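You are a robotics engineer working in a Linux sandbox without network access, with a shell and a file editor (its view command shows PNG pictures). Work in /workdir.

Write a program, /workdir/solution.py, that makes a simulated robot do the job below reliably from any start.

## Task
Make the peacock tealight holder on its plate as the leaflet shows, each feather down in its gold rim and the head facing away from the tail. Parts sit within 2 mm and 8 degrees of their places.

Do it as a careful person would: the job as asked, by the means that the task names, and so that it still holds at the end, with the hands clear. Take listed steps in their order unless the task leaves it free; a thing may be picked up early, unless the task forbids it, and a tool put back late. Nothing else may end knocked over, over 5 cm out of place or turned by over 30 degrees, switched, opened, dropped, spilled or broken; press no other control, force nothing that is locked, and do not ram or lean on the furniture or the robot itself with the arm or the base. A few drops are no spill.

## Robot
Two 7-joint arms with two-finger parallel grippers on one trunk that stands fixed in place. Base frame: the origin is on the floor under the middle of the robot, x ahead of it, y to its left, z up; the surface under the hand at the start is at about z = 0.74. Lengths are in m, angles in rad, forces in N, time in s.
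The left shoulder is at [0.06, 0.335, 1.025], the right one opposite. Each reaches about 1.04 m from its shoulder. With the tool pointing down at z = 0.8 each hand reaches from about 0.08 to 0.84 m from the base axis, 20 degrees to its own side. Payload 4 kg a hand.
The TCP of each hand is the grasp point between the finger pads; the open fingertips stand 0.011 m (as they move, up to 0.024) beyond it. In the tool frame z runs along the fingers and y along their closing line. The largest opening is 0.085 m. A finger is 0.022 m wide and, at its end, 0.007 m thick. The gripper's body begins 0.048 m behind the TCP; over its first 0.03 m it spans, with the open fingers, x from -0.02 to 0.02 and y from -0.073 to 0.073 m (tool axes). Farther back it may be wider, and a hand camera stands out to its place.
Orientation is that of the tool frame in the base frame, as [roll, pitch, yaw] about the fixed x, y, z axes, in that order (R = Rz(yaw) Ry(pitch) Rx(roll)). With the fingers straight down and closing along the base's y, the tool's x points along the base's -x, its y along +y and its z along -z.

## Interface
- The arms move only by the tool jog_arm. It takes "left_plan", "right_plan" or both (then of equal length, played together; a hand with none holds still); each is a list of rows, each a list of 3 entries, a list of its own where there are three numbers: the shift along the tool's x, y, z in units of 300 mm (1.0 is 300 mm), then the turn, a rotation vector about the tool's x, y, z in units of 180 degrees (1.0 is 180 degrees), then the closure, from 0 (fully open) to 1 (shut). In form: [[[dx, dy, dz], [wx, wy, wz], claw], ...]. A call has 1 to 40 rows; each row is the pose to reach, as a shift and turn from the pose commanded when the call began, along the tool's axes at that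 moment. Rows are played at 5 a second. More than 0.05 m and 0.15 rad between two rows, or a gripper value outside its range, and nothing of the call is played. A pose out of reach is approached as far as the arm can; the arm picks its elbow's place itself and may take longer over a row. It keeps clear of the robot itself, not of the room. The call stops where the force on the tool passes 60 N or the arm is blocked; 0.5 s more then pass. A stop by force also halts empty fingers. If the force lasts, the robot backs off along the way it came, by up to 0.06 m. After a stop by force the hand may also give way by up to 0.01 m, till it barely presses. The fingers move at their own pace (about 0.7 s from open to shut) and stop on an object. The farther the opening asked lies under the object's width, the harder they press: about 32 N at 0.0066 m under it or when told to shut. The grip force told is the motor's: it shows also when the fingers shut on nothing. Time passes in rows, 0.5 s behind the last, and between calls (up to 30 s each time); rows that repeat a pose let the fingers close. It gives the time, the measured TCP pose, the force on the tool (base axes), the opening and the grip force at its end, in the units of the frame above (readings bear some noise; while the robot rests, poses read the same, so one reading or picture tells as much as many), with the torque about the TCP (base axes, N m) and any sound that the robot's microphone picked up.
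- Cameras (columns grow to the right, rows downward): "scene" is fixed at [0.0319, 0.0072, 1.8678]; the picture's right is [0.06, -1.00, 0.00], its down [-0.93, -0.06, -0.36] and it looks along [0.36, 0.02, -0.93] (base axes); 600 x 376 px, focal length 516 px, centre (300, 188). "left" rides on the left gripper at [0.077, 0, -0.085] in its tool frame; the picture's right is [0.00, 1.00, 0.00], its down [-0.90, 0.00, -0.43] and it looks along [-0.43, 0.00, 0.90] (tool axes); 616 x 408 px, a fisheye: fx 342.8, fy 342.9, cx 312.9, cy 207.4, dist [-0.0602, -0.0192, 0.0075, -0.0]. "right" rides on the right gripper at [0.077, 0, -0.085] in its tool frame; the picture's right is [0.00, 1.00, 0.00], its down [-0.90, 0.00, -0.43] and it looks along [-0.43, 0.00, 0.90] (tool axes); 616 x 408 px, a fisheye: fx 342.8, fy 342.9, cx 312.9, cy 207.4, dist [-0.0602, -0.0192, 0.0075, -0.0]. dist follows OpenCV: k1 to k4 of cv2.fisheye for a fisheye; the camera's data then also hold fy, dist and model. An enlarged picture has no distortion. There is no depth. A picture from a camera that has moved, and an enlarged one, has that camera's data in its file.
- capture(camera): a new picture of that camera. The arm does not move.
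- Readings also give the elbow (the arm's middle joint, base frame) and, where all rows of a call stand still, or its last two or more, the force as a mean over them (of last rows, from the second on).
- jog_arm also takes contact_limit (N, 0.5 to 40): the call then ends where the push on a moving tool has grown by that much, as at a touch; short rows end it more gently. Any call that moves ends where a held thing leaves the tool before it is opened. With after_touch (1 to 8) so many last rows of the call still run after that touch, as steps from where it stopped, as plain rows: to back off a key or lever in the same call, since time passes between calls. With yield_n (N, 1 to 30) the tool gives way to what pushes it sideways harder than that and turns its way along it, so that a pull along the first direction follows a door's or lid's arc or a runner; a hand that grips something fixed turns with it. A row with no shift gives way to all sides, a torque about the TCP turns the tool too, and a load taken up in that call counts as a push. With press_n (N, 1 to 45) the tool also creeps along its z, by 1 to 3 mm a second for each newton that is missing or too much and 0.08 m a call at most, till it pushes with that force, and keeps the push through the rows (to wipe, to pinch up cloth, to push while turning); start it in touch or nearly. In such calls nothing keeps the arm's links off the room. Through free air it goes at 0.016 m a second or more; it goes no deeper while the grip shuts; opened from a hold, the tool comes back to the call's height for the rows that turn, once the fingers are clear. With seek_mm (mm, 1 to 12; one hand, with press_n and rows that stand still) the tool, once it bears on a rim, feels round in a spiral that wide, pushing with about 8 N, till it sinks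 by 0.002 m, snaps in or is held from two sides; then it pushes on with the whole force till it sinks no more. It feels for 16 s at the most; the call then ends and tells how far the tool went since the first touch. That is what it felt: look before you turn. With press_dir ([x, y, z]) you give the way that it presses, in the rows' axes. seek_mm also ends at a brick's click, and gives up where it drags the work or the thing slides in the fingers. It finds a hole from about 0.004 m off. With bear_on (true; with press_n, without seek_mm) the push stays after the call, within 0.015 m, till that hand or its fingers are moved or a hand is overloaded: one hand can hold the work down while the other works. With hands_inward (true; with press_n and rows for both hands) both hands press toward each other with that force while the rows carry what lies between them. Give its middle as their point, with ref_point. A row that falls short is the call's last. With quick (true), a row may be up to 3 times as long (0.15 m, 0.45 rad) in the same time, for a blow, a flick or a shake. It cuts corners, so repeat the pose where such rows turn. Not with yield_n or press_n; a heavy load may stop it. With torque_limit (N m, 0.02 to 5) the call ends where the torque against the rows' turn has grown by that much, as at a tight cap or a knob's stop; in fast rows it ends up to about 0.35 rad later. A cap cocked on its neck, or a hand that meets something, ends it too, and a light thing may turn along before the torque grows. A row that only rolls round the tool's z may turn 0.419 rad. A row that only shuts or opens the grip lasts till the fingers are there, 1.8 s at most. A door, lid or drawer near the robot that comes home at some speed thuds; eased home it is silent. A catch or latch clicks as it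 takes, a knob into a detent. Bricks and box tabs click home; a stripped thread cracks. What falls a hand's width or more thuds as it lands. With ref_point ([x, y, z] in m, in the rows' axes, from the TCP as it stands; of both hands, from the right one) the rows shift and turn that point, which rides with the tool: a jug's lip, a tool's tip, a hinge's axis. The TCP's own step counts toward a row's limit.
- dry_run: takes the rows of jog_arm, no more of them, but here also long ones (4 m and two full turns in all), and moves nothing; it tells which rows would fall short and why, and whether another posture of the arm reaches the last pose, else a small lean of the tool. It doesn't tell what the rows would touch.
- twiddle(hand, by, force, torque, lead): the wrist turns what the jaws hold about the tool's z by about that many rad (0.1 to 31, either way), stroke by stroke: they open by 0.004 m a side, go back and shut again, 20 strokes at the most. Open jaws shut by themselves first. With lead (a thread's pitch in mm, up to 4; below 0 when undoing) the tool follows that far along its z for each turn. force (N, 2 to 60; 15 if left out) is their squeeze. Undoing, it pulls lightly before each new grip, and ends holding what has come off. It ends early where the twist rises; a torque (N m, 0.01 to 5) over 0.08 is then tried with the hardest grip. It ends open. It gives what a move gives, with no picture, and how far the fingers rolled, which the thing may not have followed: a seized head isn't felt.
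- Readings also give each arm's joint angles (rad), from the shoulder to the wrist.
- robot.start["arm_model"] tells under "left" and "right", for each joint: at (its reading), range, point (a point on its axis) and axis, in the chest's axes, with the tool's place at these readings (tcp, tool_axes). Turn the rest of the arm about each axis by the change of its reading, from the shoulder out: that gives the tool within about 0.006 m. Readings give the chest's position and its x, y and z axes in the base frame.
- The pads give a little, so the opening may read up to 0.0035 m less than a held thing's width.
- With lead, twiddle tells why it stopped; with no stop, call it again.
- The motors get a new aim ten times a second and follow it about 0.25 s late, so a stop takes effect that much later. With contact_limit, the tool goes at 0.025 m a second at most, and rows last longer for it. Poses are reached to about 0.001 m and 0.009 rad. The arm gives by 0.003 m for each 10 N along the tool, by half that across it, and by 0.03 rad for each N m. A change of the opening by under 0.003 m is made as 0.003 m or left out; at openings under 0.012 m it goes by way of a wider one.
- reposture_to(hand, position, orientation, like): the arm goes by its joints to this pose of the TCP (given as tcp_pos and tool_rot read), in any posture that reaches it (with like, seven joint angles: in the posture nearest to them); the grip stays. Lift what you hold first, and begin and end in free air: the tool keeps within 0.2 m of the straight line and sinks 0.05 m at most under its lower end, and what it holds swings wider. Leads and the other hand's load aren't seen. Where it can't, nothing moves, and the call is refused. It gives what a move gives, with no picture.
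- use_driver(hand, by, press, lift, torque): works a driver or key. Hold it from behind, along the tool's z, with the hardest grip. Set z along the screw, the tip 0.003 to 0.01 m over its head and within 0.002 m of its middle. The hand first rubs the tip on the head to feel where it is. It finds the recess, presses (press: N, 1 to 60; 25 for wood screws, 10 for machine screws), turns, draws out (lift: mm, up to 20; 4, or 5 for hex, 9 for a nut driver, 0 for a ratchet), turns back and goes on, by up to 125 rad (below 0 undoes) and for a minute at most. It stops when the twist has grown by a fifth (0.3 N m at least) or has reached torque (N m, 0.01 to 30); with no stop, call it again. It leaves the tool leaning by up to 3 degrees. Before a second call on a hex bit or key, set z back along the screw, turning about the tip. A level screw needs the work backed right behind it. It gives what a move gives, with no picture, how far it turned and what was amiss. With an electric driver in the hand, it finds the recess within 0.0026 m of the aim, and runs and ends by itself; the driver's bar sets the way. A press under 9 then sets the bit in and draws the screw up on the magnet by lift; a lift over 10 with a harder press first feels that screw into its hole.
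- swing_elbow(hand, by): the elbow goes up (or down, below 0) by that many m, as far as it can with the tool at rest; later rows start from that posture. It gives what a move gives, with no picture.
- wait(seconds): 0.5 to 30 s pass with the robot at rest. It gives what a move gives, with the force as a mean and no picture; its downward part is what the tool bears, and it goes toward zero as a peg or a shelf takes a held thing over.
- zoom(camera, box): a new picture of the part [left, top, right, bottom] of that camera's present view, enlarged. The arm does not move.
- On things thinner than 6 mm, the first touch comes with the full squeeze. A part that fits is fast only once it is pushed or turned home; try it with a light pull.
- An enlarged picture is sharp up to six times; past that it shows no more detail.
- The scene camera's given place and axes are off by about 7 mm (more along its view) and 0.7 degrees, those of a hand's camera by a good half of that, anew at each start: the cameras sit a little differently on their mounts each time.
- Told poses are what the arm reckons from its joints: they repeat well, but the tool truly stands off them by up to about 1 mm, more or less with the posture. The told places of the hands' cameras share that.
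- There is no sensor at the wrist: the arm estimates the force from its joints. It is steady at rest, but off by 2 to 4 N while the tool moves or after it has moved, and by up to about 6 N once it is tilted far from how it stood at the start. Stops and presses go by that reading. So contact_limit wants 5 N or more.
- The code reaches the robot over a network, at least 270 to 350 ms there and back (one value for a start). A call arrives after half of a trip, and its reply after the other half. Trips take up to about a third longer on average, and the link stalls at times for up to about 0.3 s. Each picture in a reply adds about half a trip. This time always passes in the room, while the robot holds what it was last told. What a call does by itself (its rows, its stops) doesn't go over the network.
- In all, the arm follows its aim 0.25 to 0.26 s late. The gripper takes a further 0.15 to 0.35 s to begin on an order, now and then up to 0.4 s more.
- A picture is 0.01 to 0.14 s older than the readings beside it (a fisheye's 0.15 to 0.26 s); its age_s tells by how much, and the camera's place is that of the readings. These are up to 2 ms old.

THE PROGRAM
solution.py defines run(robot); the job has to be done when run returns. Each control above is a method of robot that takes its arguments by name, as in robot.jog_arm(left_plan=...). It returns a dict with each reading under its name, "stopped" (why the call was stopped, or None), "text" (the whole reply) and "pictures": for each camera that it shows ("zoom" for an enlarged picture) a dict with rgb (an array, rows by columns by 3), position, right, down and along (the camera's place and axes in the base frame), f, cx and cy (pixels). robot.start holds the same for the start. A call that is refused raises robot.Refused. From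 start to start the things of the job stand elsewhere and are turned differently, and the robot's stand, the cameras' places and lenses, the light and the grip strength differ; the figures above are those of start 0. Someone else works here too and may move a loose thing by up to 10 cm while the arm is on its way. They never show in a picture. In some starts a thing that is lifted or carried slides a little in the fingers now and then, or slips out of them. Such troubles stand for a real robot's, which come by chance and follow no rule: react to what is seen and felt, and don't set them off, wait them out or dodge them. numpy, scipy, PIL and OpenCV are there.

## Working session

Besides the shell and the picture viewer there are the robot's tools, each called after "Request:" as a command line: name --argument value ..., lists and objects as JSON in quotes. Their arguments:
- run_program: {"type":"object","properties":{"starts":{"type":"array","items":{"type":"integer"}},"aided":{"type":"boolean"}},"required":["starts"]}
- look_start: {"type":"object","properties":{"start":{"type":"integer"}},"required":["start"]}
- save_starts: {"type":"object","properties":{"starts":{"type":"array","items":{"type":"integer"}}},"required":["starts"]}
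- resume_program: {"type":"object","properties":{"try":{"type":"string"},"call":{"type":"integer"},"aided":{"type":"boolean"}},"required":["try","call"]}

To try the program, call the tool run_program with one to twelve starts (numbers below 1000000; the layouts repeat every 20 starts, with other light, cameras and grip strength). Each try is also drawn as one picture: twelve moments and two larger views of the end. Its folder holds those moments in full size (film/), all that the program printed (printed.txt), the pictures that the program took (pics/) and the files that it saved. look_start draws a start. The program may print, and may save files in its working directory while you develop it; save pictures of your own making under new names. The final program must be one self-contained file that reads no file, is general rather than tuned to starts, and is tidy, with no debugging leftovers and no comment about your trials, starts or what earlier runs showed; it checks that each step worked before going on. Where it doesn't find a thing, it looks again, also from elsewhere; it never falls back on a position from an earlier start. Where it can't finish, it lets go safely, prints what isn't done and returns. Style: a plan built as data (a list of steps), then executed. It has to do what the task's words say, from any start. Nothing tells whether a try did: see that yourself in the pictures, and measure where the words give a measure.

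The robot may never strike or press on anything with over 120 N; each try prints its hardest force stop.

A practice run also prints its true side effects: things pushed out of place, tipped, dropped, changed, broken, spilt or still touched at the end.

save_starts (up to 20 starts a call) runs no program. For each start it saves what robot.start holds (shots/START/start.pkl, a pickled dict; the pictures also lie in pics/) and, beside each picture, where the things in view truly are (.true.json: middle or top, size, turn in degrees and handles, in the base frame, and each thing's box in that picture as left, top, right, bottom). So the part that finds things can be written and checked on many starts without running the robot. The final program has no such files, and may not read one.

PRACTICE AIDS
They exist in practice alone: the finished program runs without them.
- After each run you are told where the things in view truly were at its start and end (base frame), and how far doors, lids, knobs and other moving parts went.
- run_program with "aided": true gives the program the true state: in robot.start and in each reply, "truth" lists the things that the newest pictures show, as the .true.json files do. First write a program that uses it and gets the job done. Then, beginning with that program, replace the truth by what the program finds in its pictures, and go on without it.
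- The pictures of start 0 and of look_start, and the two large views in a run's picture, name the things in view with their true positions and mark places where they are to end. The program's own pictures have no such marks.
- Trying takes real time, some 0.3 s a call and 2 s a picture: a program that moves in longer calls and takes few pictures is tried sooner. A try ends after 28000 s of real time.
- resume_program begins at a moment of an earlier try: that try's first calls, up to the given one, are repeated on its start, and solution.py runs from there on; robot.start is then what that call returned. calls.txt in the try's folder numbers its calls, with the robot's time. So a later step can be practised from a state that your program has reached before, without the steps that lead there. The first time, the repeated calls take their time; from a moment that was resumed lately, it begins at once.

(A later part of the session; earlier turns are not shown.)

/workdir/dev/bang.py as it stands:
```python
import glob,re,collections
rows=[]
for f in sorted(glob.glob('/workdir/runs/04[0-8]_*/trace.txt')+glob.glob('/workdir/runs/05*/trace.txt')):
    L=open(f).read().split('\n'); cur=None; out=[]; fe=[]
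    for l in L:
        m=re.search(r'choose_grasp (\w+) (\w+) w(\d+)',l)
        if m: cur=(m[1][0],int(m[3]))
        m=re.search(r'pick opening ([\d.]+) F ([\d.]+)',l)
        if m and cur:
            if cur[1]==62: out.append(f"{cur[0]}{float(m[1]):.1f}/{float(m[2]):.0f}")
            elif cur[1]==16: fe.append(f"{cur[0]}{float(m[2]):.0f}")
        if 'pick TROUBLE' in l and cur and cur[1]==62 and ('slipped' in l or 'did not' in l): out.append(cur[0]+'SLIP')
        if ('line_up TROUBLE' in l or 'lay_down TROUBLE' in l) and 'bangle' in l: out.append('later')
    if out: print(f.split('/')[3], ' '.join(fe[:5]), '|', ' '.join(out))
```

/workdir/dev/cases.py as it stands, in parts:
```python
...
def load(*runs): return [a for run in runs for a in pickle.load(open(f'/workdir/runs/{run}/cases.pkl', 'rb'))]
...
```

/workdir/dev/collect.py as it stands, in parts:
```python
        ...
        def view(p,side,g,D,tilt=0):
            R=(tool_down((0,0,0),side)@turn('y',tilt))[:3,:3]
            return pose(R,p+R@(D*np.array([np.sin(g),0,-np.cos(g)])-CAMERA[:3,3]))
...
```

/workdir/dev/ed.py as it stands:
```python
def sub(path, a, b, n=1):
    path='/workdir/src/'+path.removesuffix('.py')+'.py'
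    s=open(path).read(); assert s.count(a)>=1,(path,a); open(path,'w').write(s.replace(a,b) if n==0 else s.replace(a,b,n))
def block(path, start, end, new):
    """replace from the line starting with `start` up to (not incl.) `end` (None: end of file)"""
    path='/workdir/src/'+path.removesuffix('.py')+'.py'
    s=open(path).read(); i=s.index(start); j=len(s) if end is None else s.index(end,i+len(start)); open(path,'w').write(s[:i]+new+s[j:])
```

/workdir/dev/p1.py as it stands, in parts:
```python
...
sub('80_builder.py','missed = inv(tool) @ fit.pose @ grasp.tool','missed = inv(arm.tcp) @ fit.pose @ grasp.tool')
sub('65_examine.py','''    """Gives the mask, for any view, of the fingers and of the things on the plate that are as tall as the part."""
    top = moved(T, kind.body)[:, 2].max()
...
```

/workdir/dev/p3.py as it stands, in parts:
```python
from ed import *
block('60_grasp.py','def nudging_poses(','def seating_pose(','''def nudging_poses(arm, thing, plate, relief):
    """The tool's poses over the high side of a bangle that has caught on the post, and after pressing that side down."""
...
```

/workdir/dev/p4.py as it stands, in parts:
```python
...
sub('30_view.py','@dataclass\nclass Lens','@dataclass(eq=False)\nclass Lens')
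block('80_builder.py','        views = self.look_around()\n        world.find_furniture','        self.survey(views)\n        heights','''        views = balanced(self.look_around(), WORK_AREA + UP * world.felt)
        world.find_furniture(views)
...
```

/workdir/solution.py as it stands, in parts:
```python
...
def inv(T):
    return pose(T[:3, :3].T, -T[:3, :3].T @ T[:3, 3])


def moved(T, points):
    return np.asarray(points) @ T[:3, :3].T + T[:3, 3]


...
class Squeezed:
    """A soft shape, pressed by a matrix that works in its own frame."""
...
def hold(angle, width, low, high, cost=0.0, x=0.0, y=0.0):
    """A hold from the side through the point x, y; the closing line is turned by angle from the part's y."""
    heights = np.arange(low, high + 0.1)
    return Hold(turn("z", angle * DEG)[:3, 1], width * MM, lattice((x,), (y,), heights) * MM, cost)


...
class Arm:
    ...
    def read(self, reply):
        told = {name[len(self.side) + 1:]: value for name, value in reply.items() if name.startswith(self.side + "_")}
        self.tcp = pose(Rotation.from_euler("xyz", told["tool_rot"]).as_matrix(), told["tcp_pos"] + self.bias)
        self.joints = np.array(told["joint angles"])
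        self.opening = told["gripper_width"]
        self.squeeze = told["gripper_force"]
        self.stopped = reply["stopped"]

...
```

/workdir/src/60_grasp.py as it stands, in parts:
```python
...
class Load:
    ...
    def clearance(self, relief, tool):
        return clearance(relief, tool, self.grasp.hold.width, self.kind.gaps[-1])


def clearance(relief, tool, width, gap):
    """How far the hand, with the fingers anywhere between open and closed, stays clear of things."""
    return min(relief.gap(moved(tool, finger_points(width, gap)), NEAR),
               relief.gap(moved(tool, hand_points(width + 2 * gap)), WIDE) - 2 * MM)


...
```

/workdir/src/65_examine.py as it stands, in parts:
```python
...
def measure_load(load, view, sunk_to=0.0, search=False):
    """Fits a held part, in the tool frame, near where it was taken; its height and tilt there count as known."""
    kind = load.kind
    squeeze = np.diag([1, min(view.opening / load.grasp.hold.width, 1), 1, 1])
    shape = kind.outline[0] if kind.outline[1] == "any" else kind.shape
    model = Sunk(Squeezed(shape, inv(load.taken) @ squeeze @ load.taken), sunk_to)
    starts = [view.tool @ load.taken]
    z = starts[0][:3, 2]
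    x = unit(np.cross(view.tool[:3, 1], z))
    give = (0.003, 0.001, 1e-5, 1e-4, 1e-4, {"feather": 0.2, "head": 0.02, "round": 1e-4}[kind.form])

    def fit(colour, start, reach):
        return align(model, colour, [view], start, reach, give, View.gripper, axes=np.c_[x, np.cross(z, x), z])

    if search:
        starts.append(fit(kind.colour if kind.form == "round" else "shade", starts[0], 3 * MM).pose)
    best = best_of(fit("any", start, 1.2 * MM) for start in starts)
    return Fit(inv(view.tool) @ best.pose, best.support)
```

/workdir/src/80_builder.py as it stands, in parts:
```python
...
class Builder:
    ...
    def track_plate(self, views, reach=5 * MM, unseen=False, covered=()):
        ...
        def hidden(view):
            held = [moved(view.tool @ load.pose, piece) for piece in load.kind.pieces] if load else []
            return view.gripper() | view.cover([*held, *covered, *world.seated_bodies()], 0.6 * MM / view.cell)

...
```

```bash
cd /workdir/dev && cat > e.py <<'EOF'
from ed import *
sub('60_grasp.py', """        return clearance(relief, tool, self.grasp.hold.width, self.kind.gaps[-1])
""", """        return clearance(relief, tool, self.grasp.hold.width, self.kind.gaps[-1])

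    def pressed(self, opening):
        \"\"\"The matrix that presses the part, in its own frame, to the fingers' opening.\"\"\"
        return inv(self.taken) @ np.diag([1, min(opening / self.grasp.hold.width, 1), 1, 1]) @ self.taken
""")
sub('65_examine.py', "    squeeze = np.diag([1, min(view.opening / load.grasp.hold.width, 1), 1, 1])\n", "")
sub('65_examine.py', "Squeezed(shape, inv(load.taken) @ squeeze @ load.taken)", "Squeezed(shape, load.pressed(view.opening))")
sub('80_builder.py', "            held = [moved(view.tool @ load.pose, piece) for piece in load.kind.pieces] if load else []\n",
 "            held = [moved(view.tool @ load.pose @ load.pressed(view.opening), p) for p in load.kind.pieces] if load else []\n")
EOF
PYTHONPATH=$PYTHONPATH:. python e.py; cd ..; ./build.sh dev/trace.py; python -c "import ast;ast.parse(open('solution.py').read())"; awk '{ if (length($0)>128) print FILENAME": "FNR": "length($0) }' src/*.py; cat src/30_view.py | head -120
```

```text
src/20_shapes.py: 314: 129
src/50_world.py: 172: 129
src/60_grasp.py: 97: 129
src/60_grasp.py: 114: 130
src/60_grasp.py: 141: 130
# ---------------------------------------------------------------- pictures

CAMERA = pose(spin([0, -25.48 * DEG, 0]) @ spin([0, 0, np.pi / 2]), (0.0768, 0.0, -0.0845))
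WIDE_BOX = (70, 0, 556, 370)
TABLE_GUESS = 0.74

# Per colour: the middle and half-width of its hue in degrees, and the chroma at which it begins.
HUES = {"green": (150, 38, 0.30), "teal": (212, 23, 0.38), "blue": (258, 22, 0.32), "purple": (306, 25, 0.32),
        "red": (3, 28, 0.22), "gold": (91, 21, 0.34), "wood": (58, 20, 0.13)}


def ramp(value, middle, width):
    return np.clip((value - middle) / width + 0.5, 0, 1)


def sample(mask, pixels):
    """The mask at these pixels; outside the picture its nearest border counts."""
    at = np.clip(np.round(pixels).astype(int), 0, np.array(mask.shape[::-1]) - 1)
    return mask[at[..., 1], at[..., 0]]


def disc(radius):
    size = 2 * max(int(round(radius)), 1) + 1
    return cv2.getStructuringElement(cv2.MORPH_ELLIPSE, (size, size))


@dataclass(eq=False)
class Lens:
    """What calibration finds for one hand camera: the errors of its mount and its height, and its colour of the felt."""
    mount: np.ndarray = field(default_factory=lambda: np.eye(4))
    grey: np.ndarray = field(default_factory=lambda: np.array([155.0, 145.0, 121.0]))
    lift: float = 0.0


class Image:
    """A white-balanced picture with maps, from 0 to 1, of how much each pixel is of a colour."""

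    def __init__(self, rgb, cell):
        self.rgb, self.cell = rgb.astype(np.float32), cell
        self.maps = {}

    @cached_property
    def tone(self):
        r, g, b = cv2.split(np.log(cv2.GaussianBlur(self.rgb, (0, 0), 0.8) + 12))
        u, v = (r - g) / 2 ** 0.5, (r + g - 2 * b) / 6 ** 0.5
        return np.degrees(np.arctan2(v, u)), np.hypot(u, v), (r + g + b) / 3 - np.log(140)

    def map(self, colour):
        if colour not in self.maps:
            self.maps[colour] = self.compute(colour).astype(np.float32)
        return self.maps[colour]

    def compute(self, colour):
        hue, chroma, light = self.tone
        if colour == "any":
            return np.log(cv2.GaussianBlur(self.rgb, (0, 0), 1.0) + 20)
        if colour == "shine":
            return cv2.GaussianBlur(self.rgb[..., 1] - 0.5 * self.rgb[..., 2], (0, 0), 0.6) / 60
        if colour == "dark":
            return np.clip(-np.log(cv2.GaussianBlur(self.rgb.max(2), (0, 0), 0.8) / 128 + 0.2), -0.1, 0.7) / 0.6
        if colour == "shade":
            return np.clip(-np.log(cv2.GaussianBlur(self.rgb[..., 0], (0, 0), 0.8) / 128 + 0.12), 0.3, 2) / 2
        if colour == "felt":
            return ramp(-chroma, -0.13, 0.1) * ramp(light, -0.85, 0.2)
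        if colour == "paper":
            return ramp(-chroma, -0.14, 0.12) * ramp(light, 0.0, 0.3)
        if colour == "white":
            scale = self.cell / (8 * MM)
            small = cv2.resize(np.clip(light * 80 + 160, 0, 255).astype(np.uint8), None, fx=scale, fy=scale,
                               interpolation=cv2.INTER_AREA)
            around = cv2.resize(cv2.medianBlur(small, 13).astype(np.float32), light.shape[::-1]) / 80 - 2
            return ramp(light - around, 0.25, 0.25) * ramp(-chroma, -0.22, 0.1) * ramp(light, -0.05, 0.2)
        middle, half, start = HUES[colour]
        off = np.abs((hue - middle + 180) % 360 - 180)
        likeness = ramp(chroma, start, 0.6 * start) * ramp(-off, -half, 8)
        if colour == "gold":
            r, g, b = cv2.split(self.rgb)
            return np.maximum(likeness, ramp(g, 180, 20) * ramp(g - b, 10, 12) * ramp(g - 0.75 * r - 0.25 * b, 0, 8))
        return likeness

    def blobs(self, colour, allowed):
        """The outer contours of the patches of a colour, with small gaps closed."""
        mask = ((self.map(colour) > 0.5) & allowed).astype(np.uint8)
        mask = cv2.morphologyEx(mask, cv2.MORPH_CLOSE, disc(1.5 * MM / self.cell))
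        if self.cell < 0.8 * MM:
            mask = cv2.morphologyEx(mask, cv2.MORPH_OPEN, disc(0.9 * MM / self.cell))
        contours = cv2.findContours(mask, cv2.RETR_EXTERNAL, cv2.CHAIN_APPROX_NONE)[0]
        return [c[:, 0] for c in contours if cv2.contourArea(cv2.convexHull(c)) * self.cell ** 2 > 60 * MM ** 2]


class View(Image):
    """An enlarged (pinhole) picture of a hand camera, with the place it was taken from."""

    def __init__(self, picture, lens, opening, distance):
        self.picture, self.lens, self.opening, self.distance = picture, lens, opening, distance
        self.raw = picture["rgb"]
        super().__init__(self.raw * (128 / lens.grey), distance / picture["f"])
        self.f = picture["f"]
        self.centre = np.array([picture["cx"], picture["cy"]]) - 0.5
        axes = np.array([picture["right"], picture["down"], picture["along"]]).T
        self.told = pose(Rotation.from_matrix(axes).as_matrix(), picture["position"] + UP * lens.lift)
        self.tool = self.told @ inv(CAMERA)

    def compute(self, colour):
        likeness = super().compute(colour)
        if colour == "white" and self.lens.grey.max() > 220:    # nothing can look much brighter than such felt
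            glare = ramp(self.raw.min(2).astype(np.float32), 244, 12)
            return np.maximum(likeness, cv2.morphologyEx(glare, cv2.MORPH_OPEN, disc(2 * MM / self.cell)))
        return likeness

    @property
    def camera(self):
        return self.told @ self.lens.mount

    @property
    def eye(self):
        return self.camera[:3, 3]

    def project(self, points):
        q = moved(inv(self.camera), points)
```

Request:
run_program --starts '[350,329,316,194,313,347]' --aided true

```text
start 350: the program ran to its end; ended at 1334 s after 693 calls; force stops 0; side effects: none; picture: runs/054_start350/film.png
truly, at the start (base frame, m): peacock plate middle [0.513, -0.025, 0.772], turned -90.0 degrees; purple silk bangle middle [0.361, -0.282, 0.756], turned -96.0 degrees; gold silk bangle middle [0.363, -0.375, 0.752], turned -40.0 degrees; purple silk bangle middle [0.507, -0.289, 0.756], turned 93.0 degrees; candle cup middle [0.481, -0.211, 0.761], turned 101.0 degrees; tealight middle [0.621, -0.204, 0.759], turned 98.0 degrees; peacock head middle [0.524, -0.387, 0.78], turned 64.0 degrees; large teal feather middle [0.737, 0.218, 0.746], turned -124.0 degrees; large blue feather middle [0.619, 0.222, 0.757], turned 79.0 degrees; large teal feather middle [0.458, 0.25, 0.757], turned 148.0 degrees; large blue feather middle [0.484, 0.143, 0.757], turned 20.0 degrees; large teal feather middle [0.471, 0.331, 0.753], turned 97.0 degrees; large blue feather middle [0.571, 0.337, 0.749], turned 18.0 degrees; large teal feather middle [0.352, 0.131, 0.757], turned -135.0 degrees; small green feather middle [0.353, 0.067, 0.757], turned -137.0 degrees; small green feather middle [0.351, 0.314, 0.757], turned 39.0 degrees
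truly, at the end (base frame, m): peacock plate middle [0.446, -0.016, 0.772], turned -90.0 degrees; purple silk bangle middle [0.429, -0.017, 0.768], turned -96.0 degrees; gold silk bangle middle [0.427, -0.016, 0.778], turned -41.0 degrees; purple silk bangle middle [0.429, -0.016, 0.788], turned 91.0 degrees; candle cup middle [0.429, -0.016, 0.794], turned 100.0 degrees; tealight middle [0.429, -0.016, 0.806], turned 98.0 degrees; peacock head middle [0.363, -0.017, 0.803], turned -89.0 degrees; large teal feather middle [0.513, 0.034, 0.769], turned 31.0 degrees; large blue feather middle [0.527, -0.015, 0.769], turned 0.0 degrees; large teal feather middle [0.514, -0.064, 0.769], turned -29.0 degrees; large blue feather middle [0.478, -0.1, 0.769], turned -61.0 degrees; large teal feather middle [0.427, 0.082, 0.769], turned 90.0 degrees; large blue feather middle [0.477, 0.069, 0.769], turned 62.0 degrees; large teal feather middle [0.43, -0.114, 0.769], turned -90.0 degrees; small green feather middle [0.444, -0.076, 0.769], turned -75.0 degrees; small green feather middle [0.491, -0.016, 0.769], turned 1.0 degrees
The peacock tealight holder is finished.
calls 693 sim 1334 cpu 71 real 1081

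start 329: the program ran to its end; ended at 1402 s after 727 calls; force stops 0; side effects: none; picture: runs/054_start329/film.png
truly, at the start (base frame, m): peacock plate middle [0.463, 0.025, 0.772], turned -90.0 degrees; purple silk bangle middle [0.291, -0.002, 0.754], turned 173.0 degrees; gold silk bangle middle [0.292, -0.322, 0.751], turned -54.0 degrees; purple silk bangle middle [0.418, -0.266, 0.756], turned -107.0 degrees; candle cup middle [0.478, -0.174, 0.761], turned -84.0 degrees; tealight middle [0.617, -0.227, 0.748], turned 117.0 degrees; peacock head middle [0.54, -0.303, 0.791], turned 26.0 degrees; large teal feather middle [0.65, 0.28, 0.746], turned 78.0 degrees; large blue feather middle [0.579, 0.266, 0.757], turned 139.0 degrees; large teal feather middle [0.533, 0.404, 0.746], turned -133.0 degrees; large blue feather middle [0.331, 0.246, 0.757], turned 140.0 degrees; large teal feather middle [0.374, 0.326, 0.757], turned -71.0 degrees; large blue feather middle [0.49, 0.337, 0.757], turned -30.0 degrees; large teal feather middle [0.478, 0.271, 0.757], turned -35.0 degrees; small green feather middle [0.588, 0.328, 0.757], turned -97.0 degrees; small green feather middle [0.381, 0.268, 0.757], turned -155.0 degrees
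truly, at the end (base frame, m): peacock plate middle [0.463, 0.025, 0.772], turned -90.0 degrees; purple silk bangle middle [0.446, 0.026, 0.768], turned 169.0 degrees; gold silk bangle middle [0.445, 0.025, 0.778], turned -56.0 degrees; purple silk bangle middle [0.445, 0.025, 0.788], turned -108.0 degrees; candle cup middle [0.445, 0.025, 0.794], turned -79.0 degrees; tealight middle [0.444, 0.026, 0.806], turned 147.0 degrees; peacock head middle [0.379, 0.025, 0.803], turned -91.0 degrees; large teal feather middle [0.53, -0.025, 0.769], turned -29.0 degrees; large blue feather middle [0.494, -0.06, 0.769], turned -60.0 degrees; large teal feather middle [0.445, 0.123, 0.769], turned 90.0 degrees; large blue feather middle [0.543, 0.025, 0.769], turned -1.0 degrees; large teal feather middle [0.53, 0.074, 0.769], turned 28.0 degrees; large blue feather middle [0.494, 0.11, 0.769], turned 59.0 degrees; large teal feather middle [0.445, -0.073, 0.769], turned -92.0 degrees; small green feather middle [0.495, -0.014, 0.769], turned -39.0 degrees; small green feather middle [0.46, -0.036, 0.769], turned -77.0 degrees
The peacock tealight holder is finished.
calls 727 sim 1402 cpu 72 real 1143

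start 316: the program ran to its end; ended at 1523 s after 776 calls; force stops 0; side effects: none; picture: runs/054_start316/film.png
truly, at the start (base frame, m): peacock plate middle [0.579, -0.177, 0.772], turned 94.0 degrees; purple silk bangle middle [0.396, -0.375, 0.756], turned 129.0 degrees; gold silk bangle middle [0.456, -0.494, 0.756], turned 49.0 degrees; purple silk bangle middle [0.577, -0.567, 0.745], turned 29.0 degrees; candle cup middle [0.545, -0.37, 0.761], turned -90.0 degrees; tealight middle [0.656, -0.407, 0.759], turned 25.0 degrees; peacock head middle [0.593, -0.471, 0.791], turned 107.0 degrees; large teal feather middle [0.644, 0.004, 0.757], turned -17.0 degrees; large blue feather middle [0.787, 0.058, 0.746], turned 56.0 degrees; large teal feather middle [0.592, 0.227, 0.746], turned 9.0 degrees; large blue feather middle [0.417, -0.089, 0.757], turned 7.0 degrees; large teal feather middle [0.639, 0.199, 0.746], turned 155.0 degrees; large blue feather middle [0.536, 0.127, 0.757], turned -153.0 degrees; large teal feather middle [0.462, 0.059, 0.757], turned -92.0 degrees; small green feather middle [0.415, -0.048, 0.757], turned -169.0 degrees; small green feather middle [0.419, -0.17, 0.757], turned 126.0 degrees
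truly, at the end (base frame, m): peacock plate middle [0.55, -0.166, 0.772], turned 94.0 degrees; purple silk bangle middle [0.568, -0.166, 0.768], turned 138.0 degrees; gold silk bangle middle [0.568, -0.166, 0.778], turned 80.0 degrees; purple silk bangle middle [0.568, -0.165, 0.788], turned 28.0 degrees; candle cup middle [0.568, -0.165, 0.794], turned -90.0 degrees; tealight middle [0.567, -0.165, 0.806], turned 25.0 degrees; peacock head middle [0.633, -0.16, 0.803], turned 95.0 degrees; large teal feather middle [0.561, -0.067, 0.769], turned 95.0 degrees; large blue feather middle [0.525, -0.253, 0.769], turned -115.0 degrees; large teal feather middle [0.486, -0.22, 0.769], turned -146.0 degrees; large blue feather middle [0.513, -0.084, 0.769], turned 124.0 degrees; large teal feather middle [0.575, -0.262, 0.769], turned -86.0 degrees; large blue feather middle [0.47, -0.172, 0.769], turned -176.0 degrees; large teal feather middle [0.48, -0.122, 0.769], turned 154.0 degrees; small green feather middle [0.549, -0.106, 0.769], turned 108.0 degrees; small green feather middle [0.516, -0.13, 0.769], turned 146.0 degrees
large blue feather in outer rim 2: the large blue feather has moved in the fingers
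large blue feather in outer rim 4: the large blue feather has moved in the fingers
The peacock tealight holder is finished.
calls 776 sim 1523 cpu 85 real 1159

start 194: the program ran to its end; ended at 1203 s after 649 calls; force stops 0; side effects: none; picture: runs/054_start194/film.png
truly, at the start (base frame, m): peacock plate middle [0.513, -0.125, 0.772], turned -90.0 degrees; purple silk bangle middle [0.336, -0.184, 0.753], turned 39.0 degrees; gold silk bangle middle [0.375, -0.402, 0.756], turned -125.0 degrees; purple silk bangle middle [0.597, -0.494, 0.751], turned -131.0 degrees; candle cup middle [0.519, -0.347, 0.761], turned -87.0 degrees; tealight middle [0.649, -0.379, 0.756], turned -34.0 degrees; peacock head middle [0.555, -0.423, 0.791], turned 5.0 degrees; large teal feather middle [0.594, 0.054, 0.757], turned -17.0 degrees; large blue feather middle [0.594, 0.115, 0.757], turned 12.0 degrees; large teal feather middle [0.508, 0.167, 0.757], turned 128.0 degrees; large blue feather middle [0.358, 0.194, 0.757], turned 84.0 degrees; large teal feather middle [0.428, 0.276, 0.746], turned -169.0 degrees; large blue feather middle [0.45, 0.148, 0.757], turned 105.0 degrees; large teal feather middle [0.356, -0.069, 0.757], turned -123.0 degrees; small green feather middle [0.659, 0.202, 0.746], turned -116.0 degrees; small green feather middle [0.483, 0.085, 0.757], turned 121.0 degrees
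truly, at the end (base frame, m): peacock plate middle [0.513, -0.125, 0.772], turned -90.0 degrees; purple silk bangle middle [0.495, -0.125, 0.768], turned 6.0 degrees; gold silk bangle middle [0.495, -0.124, 0.778], turned -110.0 degrees; purple silk bangle middle [0.495, -0.125, 0.788], turned -131.0 degrees; candle cup middle [0.495, -0.125, 0.794], turned -87.0 degrees; tealight middle [0.495, -0.125, 0.806], turned -29.0 degrees; peacock head middle [0.429, -0.125, 0.803], turned -90.0 degrees; large teal feather middle [0.58, -0.174, 0.769], turned -29.0 degrees; large blue feather middle [0.544, -0.21, 0.769], turned -59.0 degrees; large teal feather middle [0.58, -0.076, 0.769], turned 30.0 degrees; large blue feather middle [0.545, -0.04, 0.769], turned 61.0 degrees; large teal feather middle [0.494, -0.027, 0.769], turned 89.0 degrees; large blue feather middle [0.593, -0.125, 0.769], turned 1.0 degrees; large teal feather middle [0.495, -0.223, 0.769], turned -90.0 degrees; small green feather middle [0.51, -0.065, 0.769], turned 77.0 degrees; small green feather middle [0.544, -0.164, 0.769], turned -37.0 degrees
The peacock tealight holder is finished.
calls 649 sim 1202 cpu 70 real 961

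start 313: the program ran to its end; ended at 3200 s after 1261 calls; force stops 0; side effects: none; picture: runs/054_start313/film.png
truly, at the start (base frame, m): peacock plate middle [0.463, -0.075, 0.772], turned -90.0 degrees; purple silk bangle middle [0.291, -0.199, 0.754], turned -72.0 degrees; gold silk bangle middle [0.318, -0.382, 0.756], turned 158.0 degrees; purple silk bangle middle [0.452, -0.417, 0.756], turned -49.0 degrees; candle cup middle [0.598, -0.432, 0.757], turned 85.0 degrees; tealight middle [0.573, -0.244, 0.759], turned -96.0 degrees; peacock head middle [0.544, -0.385, 0.791], turned 174.0 degrees; large teal feather middle [0.601, 0.175, 0.753], turned -178.0 degrees; large blue feather middle [0.54, 0.097, 0.757], turned -27.0 degrees; large teal feather middle [0.483, 0.288, 0.751], turned 79.0 degrees; large blue feather middle [0.456, 0.087, 0.757], turned -149.0 degrees; large teal feather middle [0.392, 0.323, 0.746], turned 163.0 degrees; large blue feather middle [0.533, 0.281, 0.753], turned -122.0 degrees; large teal feather middle [0.33, 0.096, 0.757], turned -103.0 degrees; small green feather middle [0.385, 0.155, 0.757], turned 48.0 degrees; small green feather middle [0.406, 0.101, 0.757], turned 23.0 degrees
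truly, at the end (base frame, m): peacock plate middle [0.463, -0.075, 0.772], turned -90.0 degrees; purple silk bangle middle [0.444, -0.075, 0.768], turned -77.0 degrees; gold silk bangle middle [0.444, -0.075, 0.778], turned 159.0 degrees; purple silk bangle middle [0.446, -0.075, 0.788], turned -1.0 degrees; candle cup middle [0.445, -0.075, 0.794], turned 119.0 degrees; tealight middle [0.445, -0.075, 0.806], turned -96.0 degrees; peacock head middle [0.544, -0.385, 0.791], turned 174.0 degrees; large teal feather middle [0.445, -0.172, 0.769], turned -91.0 degrees; large blue feather middle [0.494, -0.16, 0.769], turned -60.0 degrees; large teal feather middle [0.53, -0.026, 0.769], turned 31.0 degrees; large blue feather middle [0.543, -0.074, 0.769], turned 0.0 degrees; large teal feather middle [0.445, 0.023, 0.769], turned 90.0 degrees; large blue feather middle [0.494, 0.01, 0.769], turned 60.0 degrees; large teal feather middle [0.53, -0.124, 0.769], turned -30.0 degrees; small green feather middle [0.494, -0.036, 0.769], turned 37.0 degrees; small green feather middle [0.507, -0.075, 0.769], turned 0.0 degrees
small green feather in inner rim 5: the small green feather is no longer where it was
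peacock head in its socket: no peacock head was found
peacock head in its socket: no peacock head was found
peacock head in its socket: no peacock head was found
peacock head in its socket: no peacock head was found
peacock head in its socket: no peacock head was found
peacock head in its socket: no peacock head was found
peacock head in its socket: no peacock head was found
peacock head in its socket: no peacock head was found
peacock head in its socket: no peacock head was found
peacock head in its socket: no peacock head was found
peacock head in its socket: no peacock head was found
peacock head in its socket: no peacock head was found
peacock head in its socket: no peacock head was found
peacock head in its socket: no peacock head was found
peacock head in its socket: no peacock head was found
peacock head in its socket: no peacock head was found
Not done: peacock head in its socket
calls 1261 sim 3199 cpu 174 real 2281

start 347: the program ran to its end; ended at 1449 s after 752 calls; force stops 0; side effects: none; picture: runs/054_start347/film.png
truly, at the start (base frame, m): peacock plate middle [0.513, -0.025, 0.772], turned -90.0 degrees; purple silk bangle middle [0.357, -0.02, 0.756], turned 89.0 degrees; gold silk bangle middle [0.379, -0.374, 0.756], turned 48.0 degrees; purple silk bangle middle [0.53, -0.294, 0.756], turned 5.0 degrees; candle cup middle [0.359, -0.234, 0.761], turned 101.0 degrees; tealight middle [0.627, -0.223, 0.759], turned -38.0 degrees; peacock head middle [0.574, -0.388, 0.78], turned 14.0 degrees; large teal feather middle [0.577, 0.141, 0.757], turned -161.0 degrees; large blue feather middle [0.638, 0.157, 0.757], turned -99.0 degrees; large teal feather middle [0.511, 0.318, 0.757], turned -65.0 degrees; large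 blue feather middle [0.338, 0.061, 0.752], turned -34.0 degrees; large teal feather middle [0.578, 0.32, 0.757], turned 155.0 degrees; large blue feather middle [0.441, 0.252, 0.757], turned -153.0 degrees; large teal feather middle [0.332, 0.115, 0.757], turned -179.0 degrees; small green feather middle [0.403, 0.143, 0.757], turned -10.0 degrees; small green feather middle [0.491, 0.213, 0.757], turned 20.0 degrees
truly, at the end (base frame, m): peacock plate middle [0.513, -0.025, 0.772], turned -90.0 degrees; purple silk bangle middle [0.495, -0.026, 0.768], turned 88.0 degrees; gold silk bangle middle [0.495, -0.026, 0.778], turned 51.0 degrees; purple silk bangle middle [0.495, -0.025, 0.788], turned 4.0 degrees; candle cup middle [0.495, -0.025, 0.794], turned 101.0 degrees; tealight middle [0.495, -0.024, 0.806], turned -38.0 degrees; peacock head middle [0.429, -0.025, 0.803], turned -89.0 degrees; large teal feather middle [0.58, -0.074, 0.769], turned -31.0 degrees; large blue feather middle [0.544, -0.11, 0.769], turned -61.0 degrees; large teal feather middle [0.58, 0.025, 0.769], turned 30.0 degrees; large blue feather middle [0.593, -0.025, 0.769], turned 0.0 degrees; large teal feather middle [0.495, 0.073, 0.769], turned 91.0 degrees; large blue feather middle [0.544, 0.06, 0.769], turned 61.0 degrees; large teal feather middle [0.495, -0.123, 0.769], turned -91.0 degrees; small green feather middle [0.544, -0.063, 0.769], turned -39.0 degrees; small green feather middle [0.557, -0.024, 0.769], turned 0.0 degrees
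The peacock tealight holder is finished.
calls 752 sim 1449 cpu 76 real 1180
```

```bash
cd /workdir/dev && grep -n -i "head" ../runs/054_start313/trace.txt | cut -c1-260 | head -60; python bang.py 2>&1 | tail -12
```

```text
17:      peacock head [ 597.6 -445.6  747. ] s0.80 n1
20:      peacock head [ 551.4 -388.7  758. ] s0.80 n3
25:[  54    194] examine right peacock head [ 597.6 -445.6  747. ] s0.80 n1 -> large blue feather [ 547.6 -392.7  784.7 -133.8  -61.1   80.4] s0.51 n1 mid [ 544.5 -385.8  787.8] TRUE peacock head [ 544. -385.  791.] yaw174 tilt0 
309:[ 630   1227] attempt TROUBLE no peacock head was found
324:[ 672   1358] attempt TROUBLE no peacock head was found
340:[ 714   1490] attempt TROUBLE no peacock head was found
358:[ 756   1620] attempt TROUBLE no peacock head was found
374:[ 798   1752] attempt TROUBLE no peacock head was found
391:[ 840   1883] attempt TROUBLE no peacock head was found
407:[ 882   2013] attempt TROUBLE no peacock head was found
423:[ 924   2145] attempt TROUBLE no peacock head was found
441:[ 966   2276] attempt TROUBLE no peacock head was found
457:[1008   2407] attempt TROUBLE no peacock head was found
474:[1050   2538] attempt TROUBLE no peacock head was found
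492:[1092   2668] attempt TROUBLE no peacock head was found
508:[1134   2799] attempt TROUBLE no peacock head was found
525:[1176   2930] attempt TROUBLE no peacock head was found
540:[1218   3062] attempt TROUBLE no peacock head was found
556:[1260   3193] attempt TROUBLE no peacock head was found
051_start345 r20 r20 r20 r21 r20 | l54.4/3 r54.4/3 r54.4/3
051_start347 r16 r17 r16 l17 r17 | l55.1/2 r54.3/2 r54.3/2
051_start349 r31 r31 l31 l38 l32 | l54.0/3 l54.3/3 l54.0/2
051_start350 r13 l14 l14 l15 l13 | rSLIP r54.0/3 r52.4/4 rSLIP r55.2/6 later later rSLIP rSLIP r54.5/3
051_start352 l18 l17 l18 l18 l16 | r54.8/3 r54.8/3 r54.4/3
051_start357 l20 l17 l19 l18 r21 | l52.5/4 r51.9/4 r53.6/3
054_start194 r13 r14 r12 l13 l14 | r46.4/11 r46.0/12 r46.0/12
054_start313 r30 r30 r29 r30 r27 | l44.5/14 r45.2/13 r44.8/12
054_start316 r15 r16 r17 r14 r17 | r46.0/11 r46.0/11 r46.0/12
054_start329 l17 l15 l16 l14 l17 | l46.0/10 l46.4/11 l46.0/11
054_start347 r17 r18 r17 l17 l16 | l46.7/10 r46.7/10 r46.4/9
054_start350 r13 l14 l14 l16 l15 | l46.3/11 r46.1/10 r46.1/10
```

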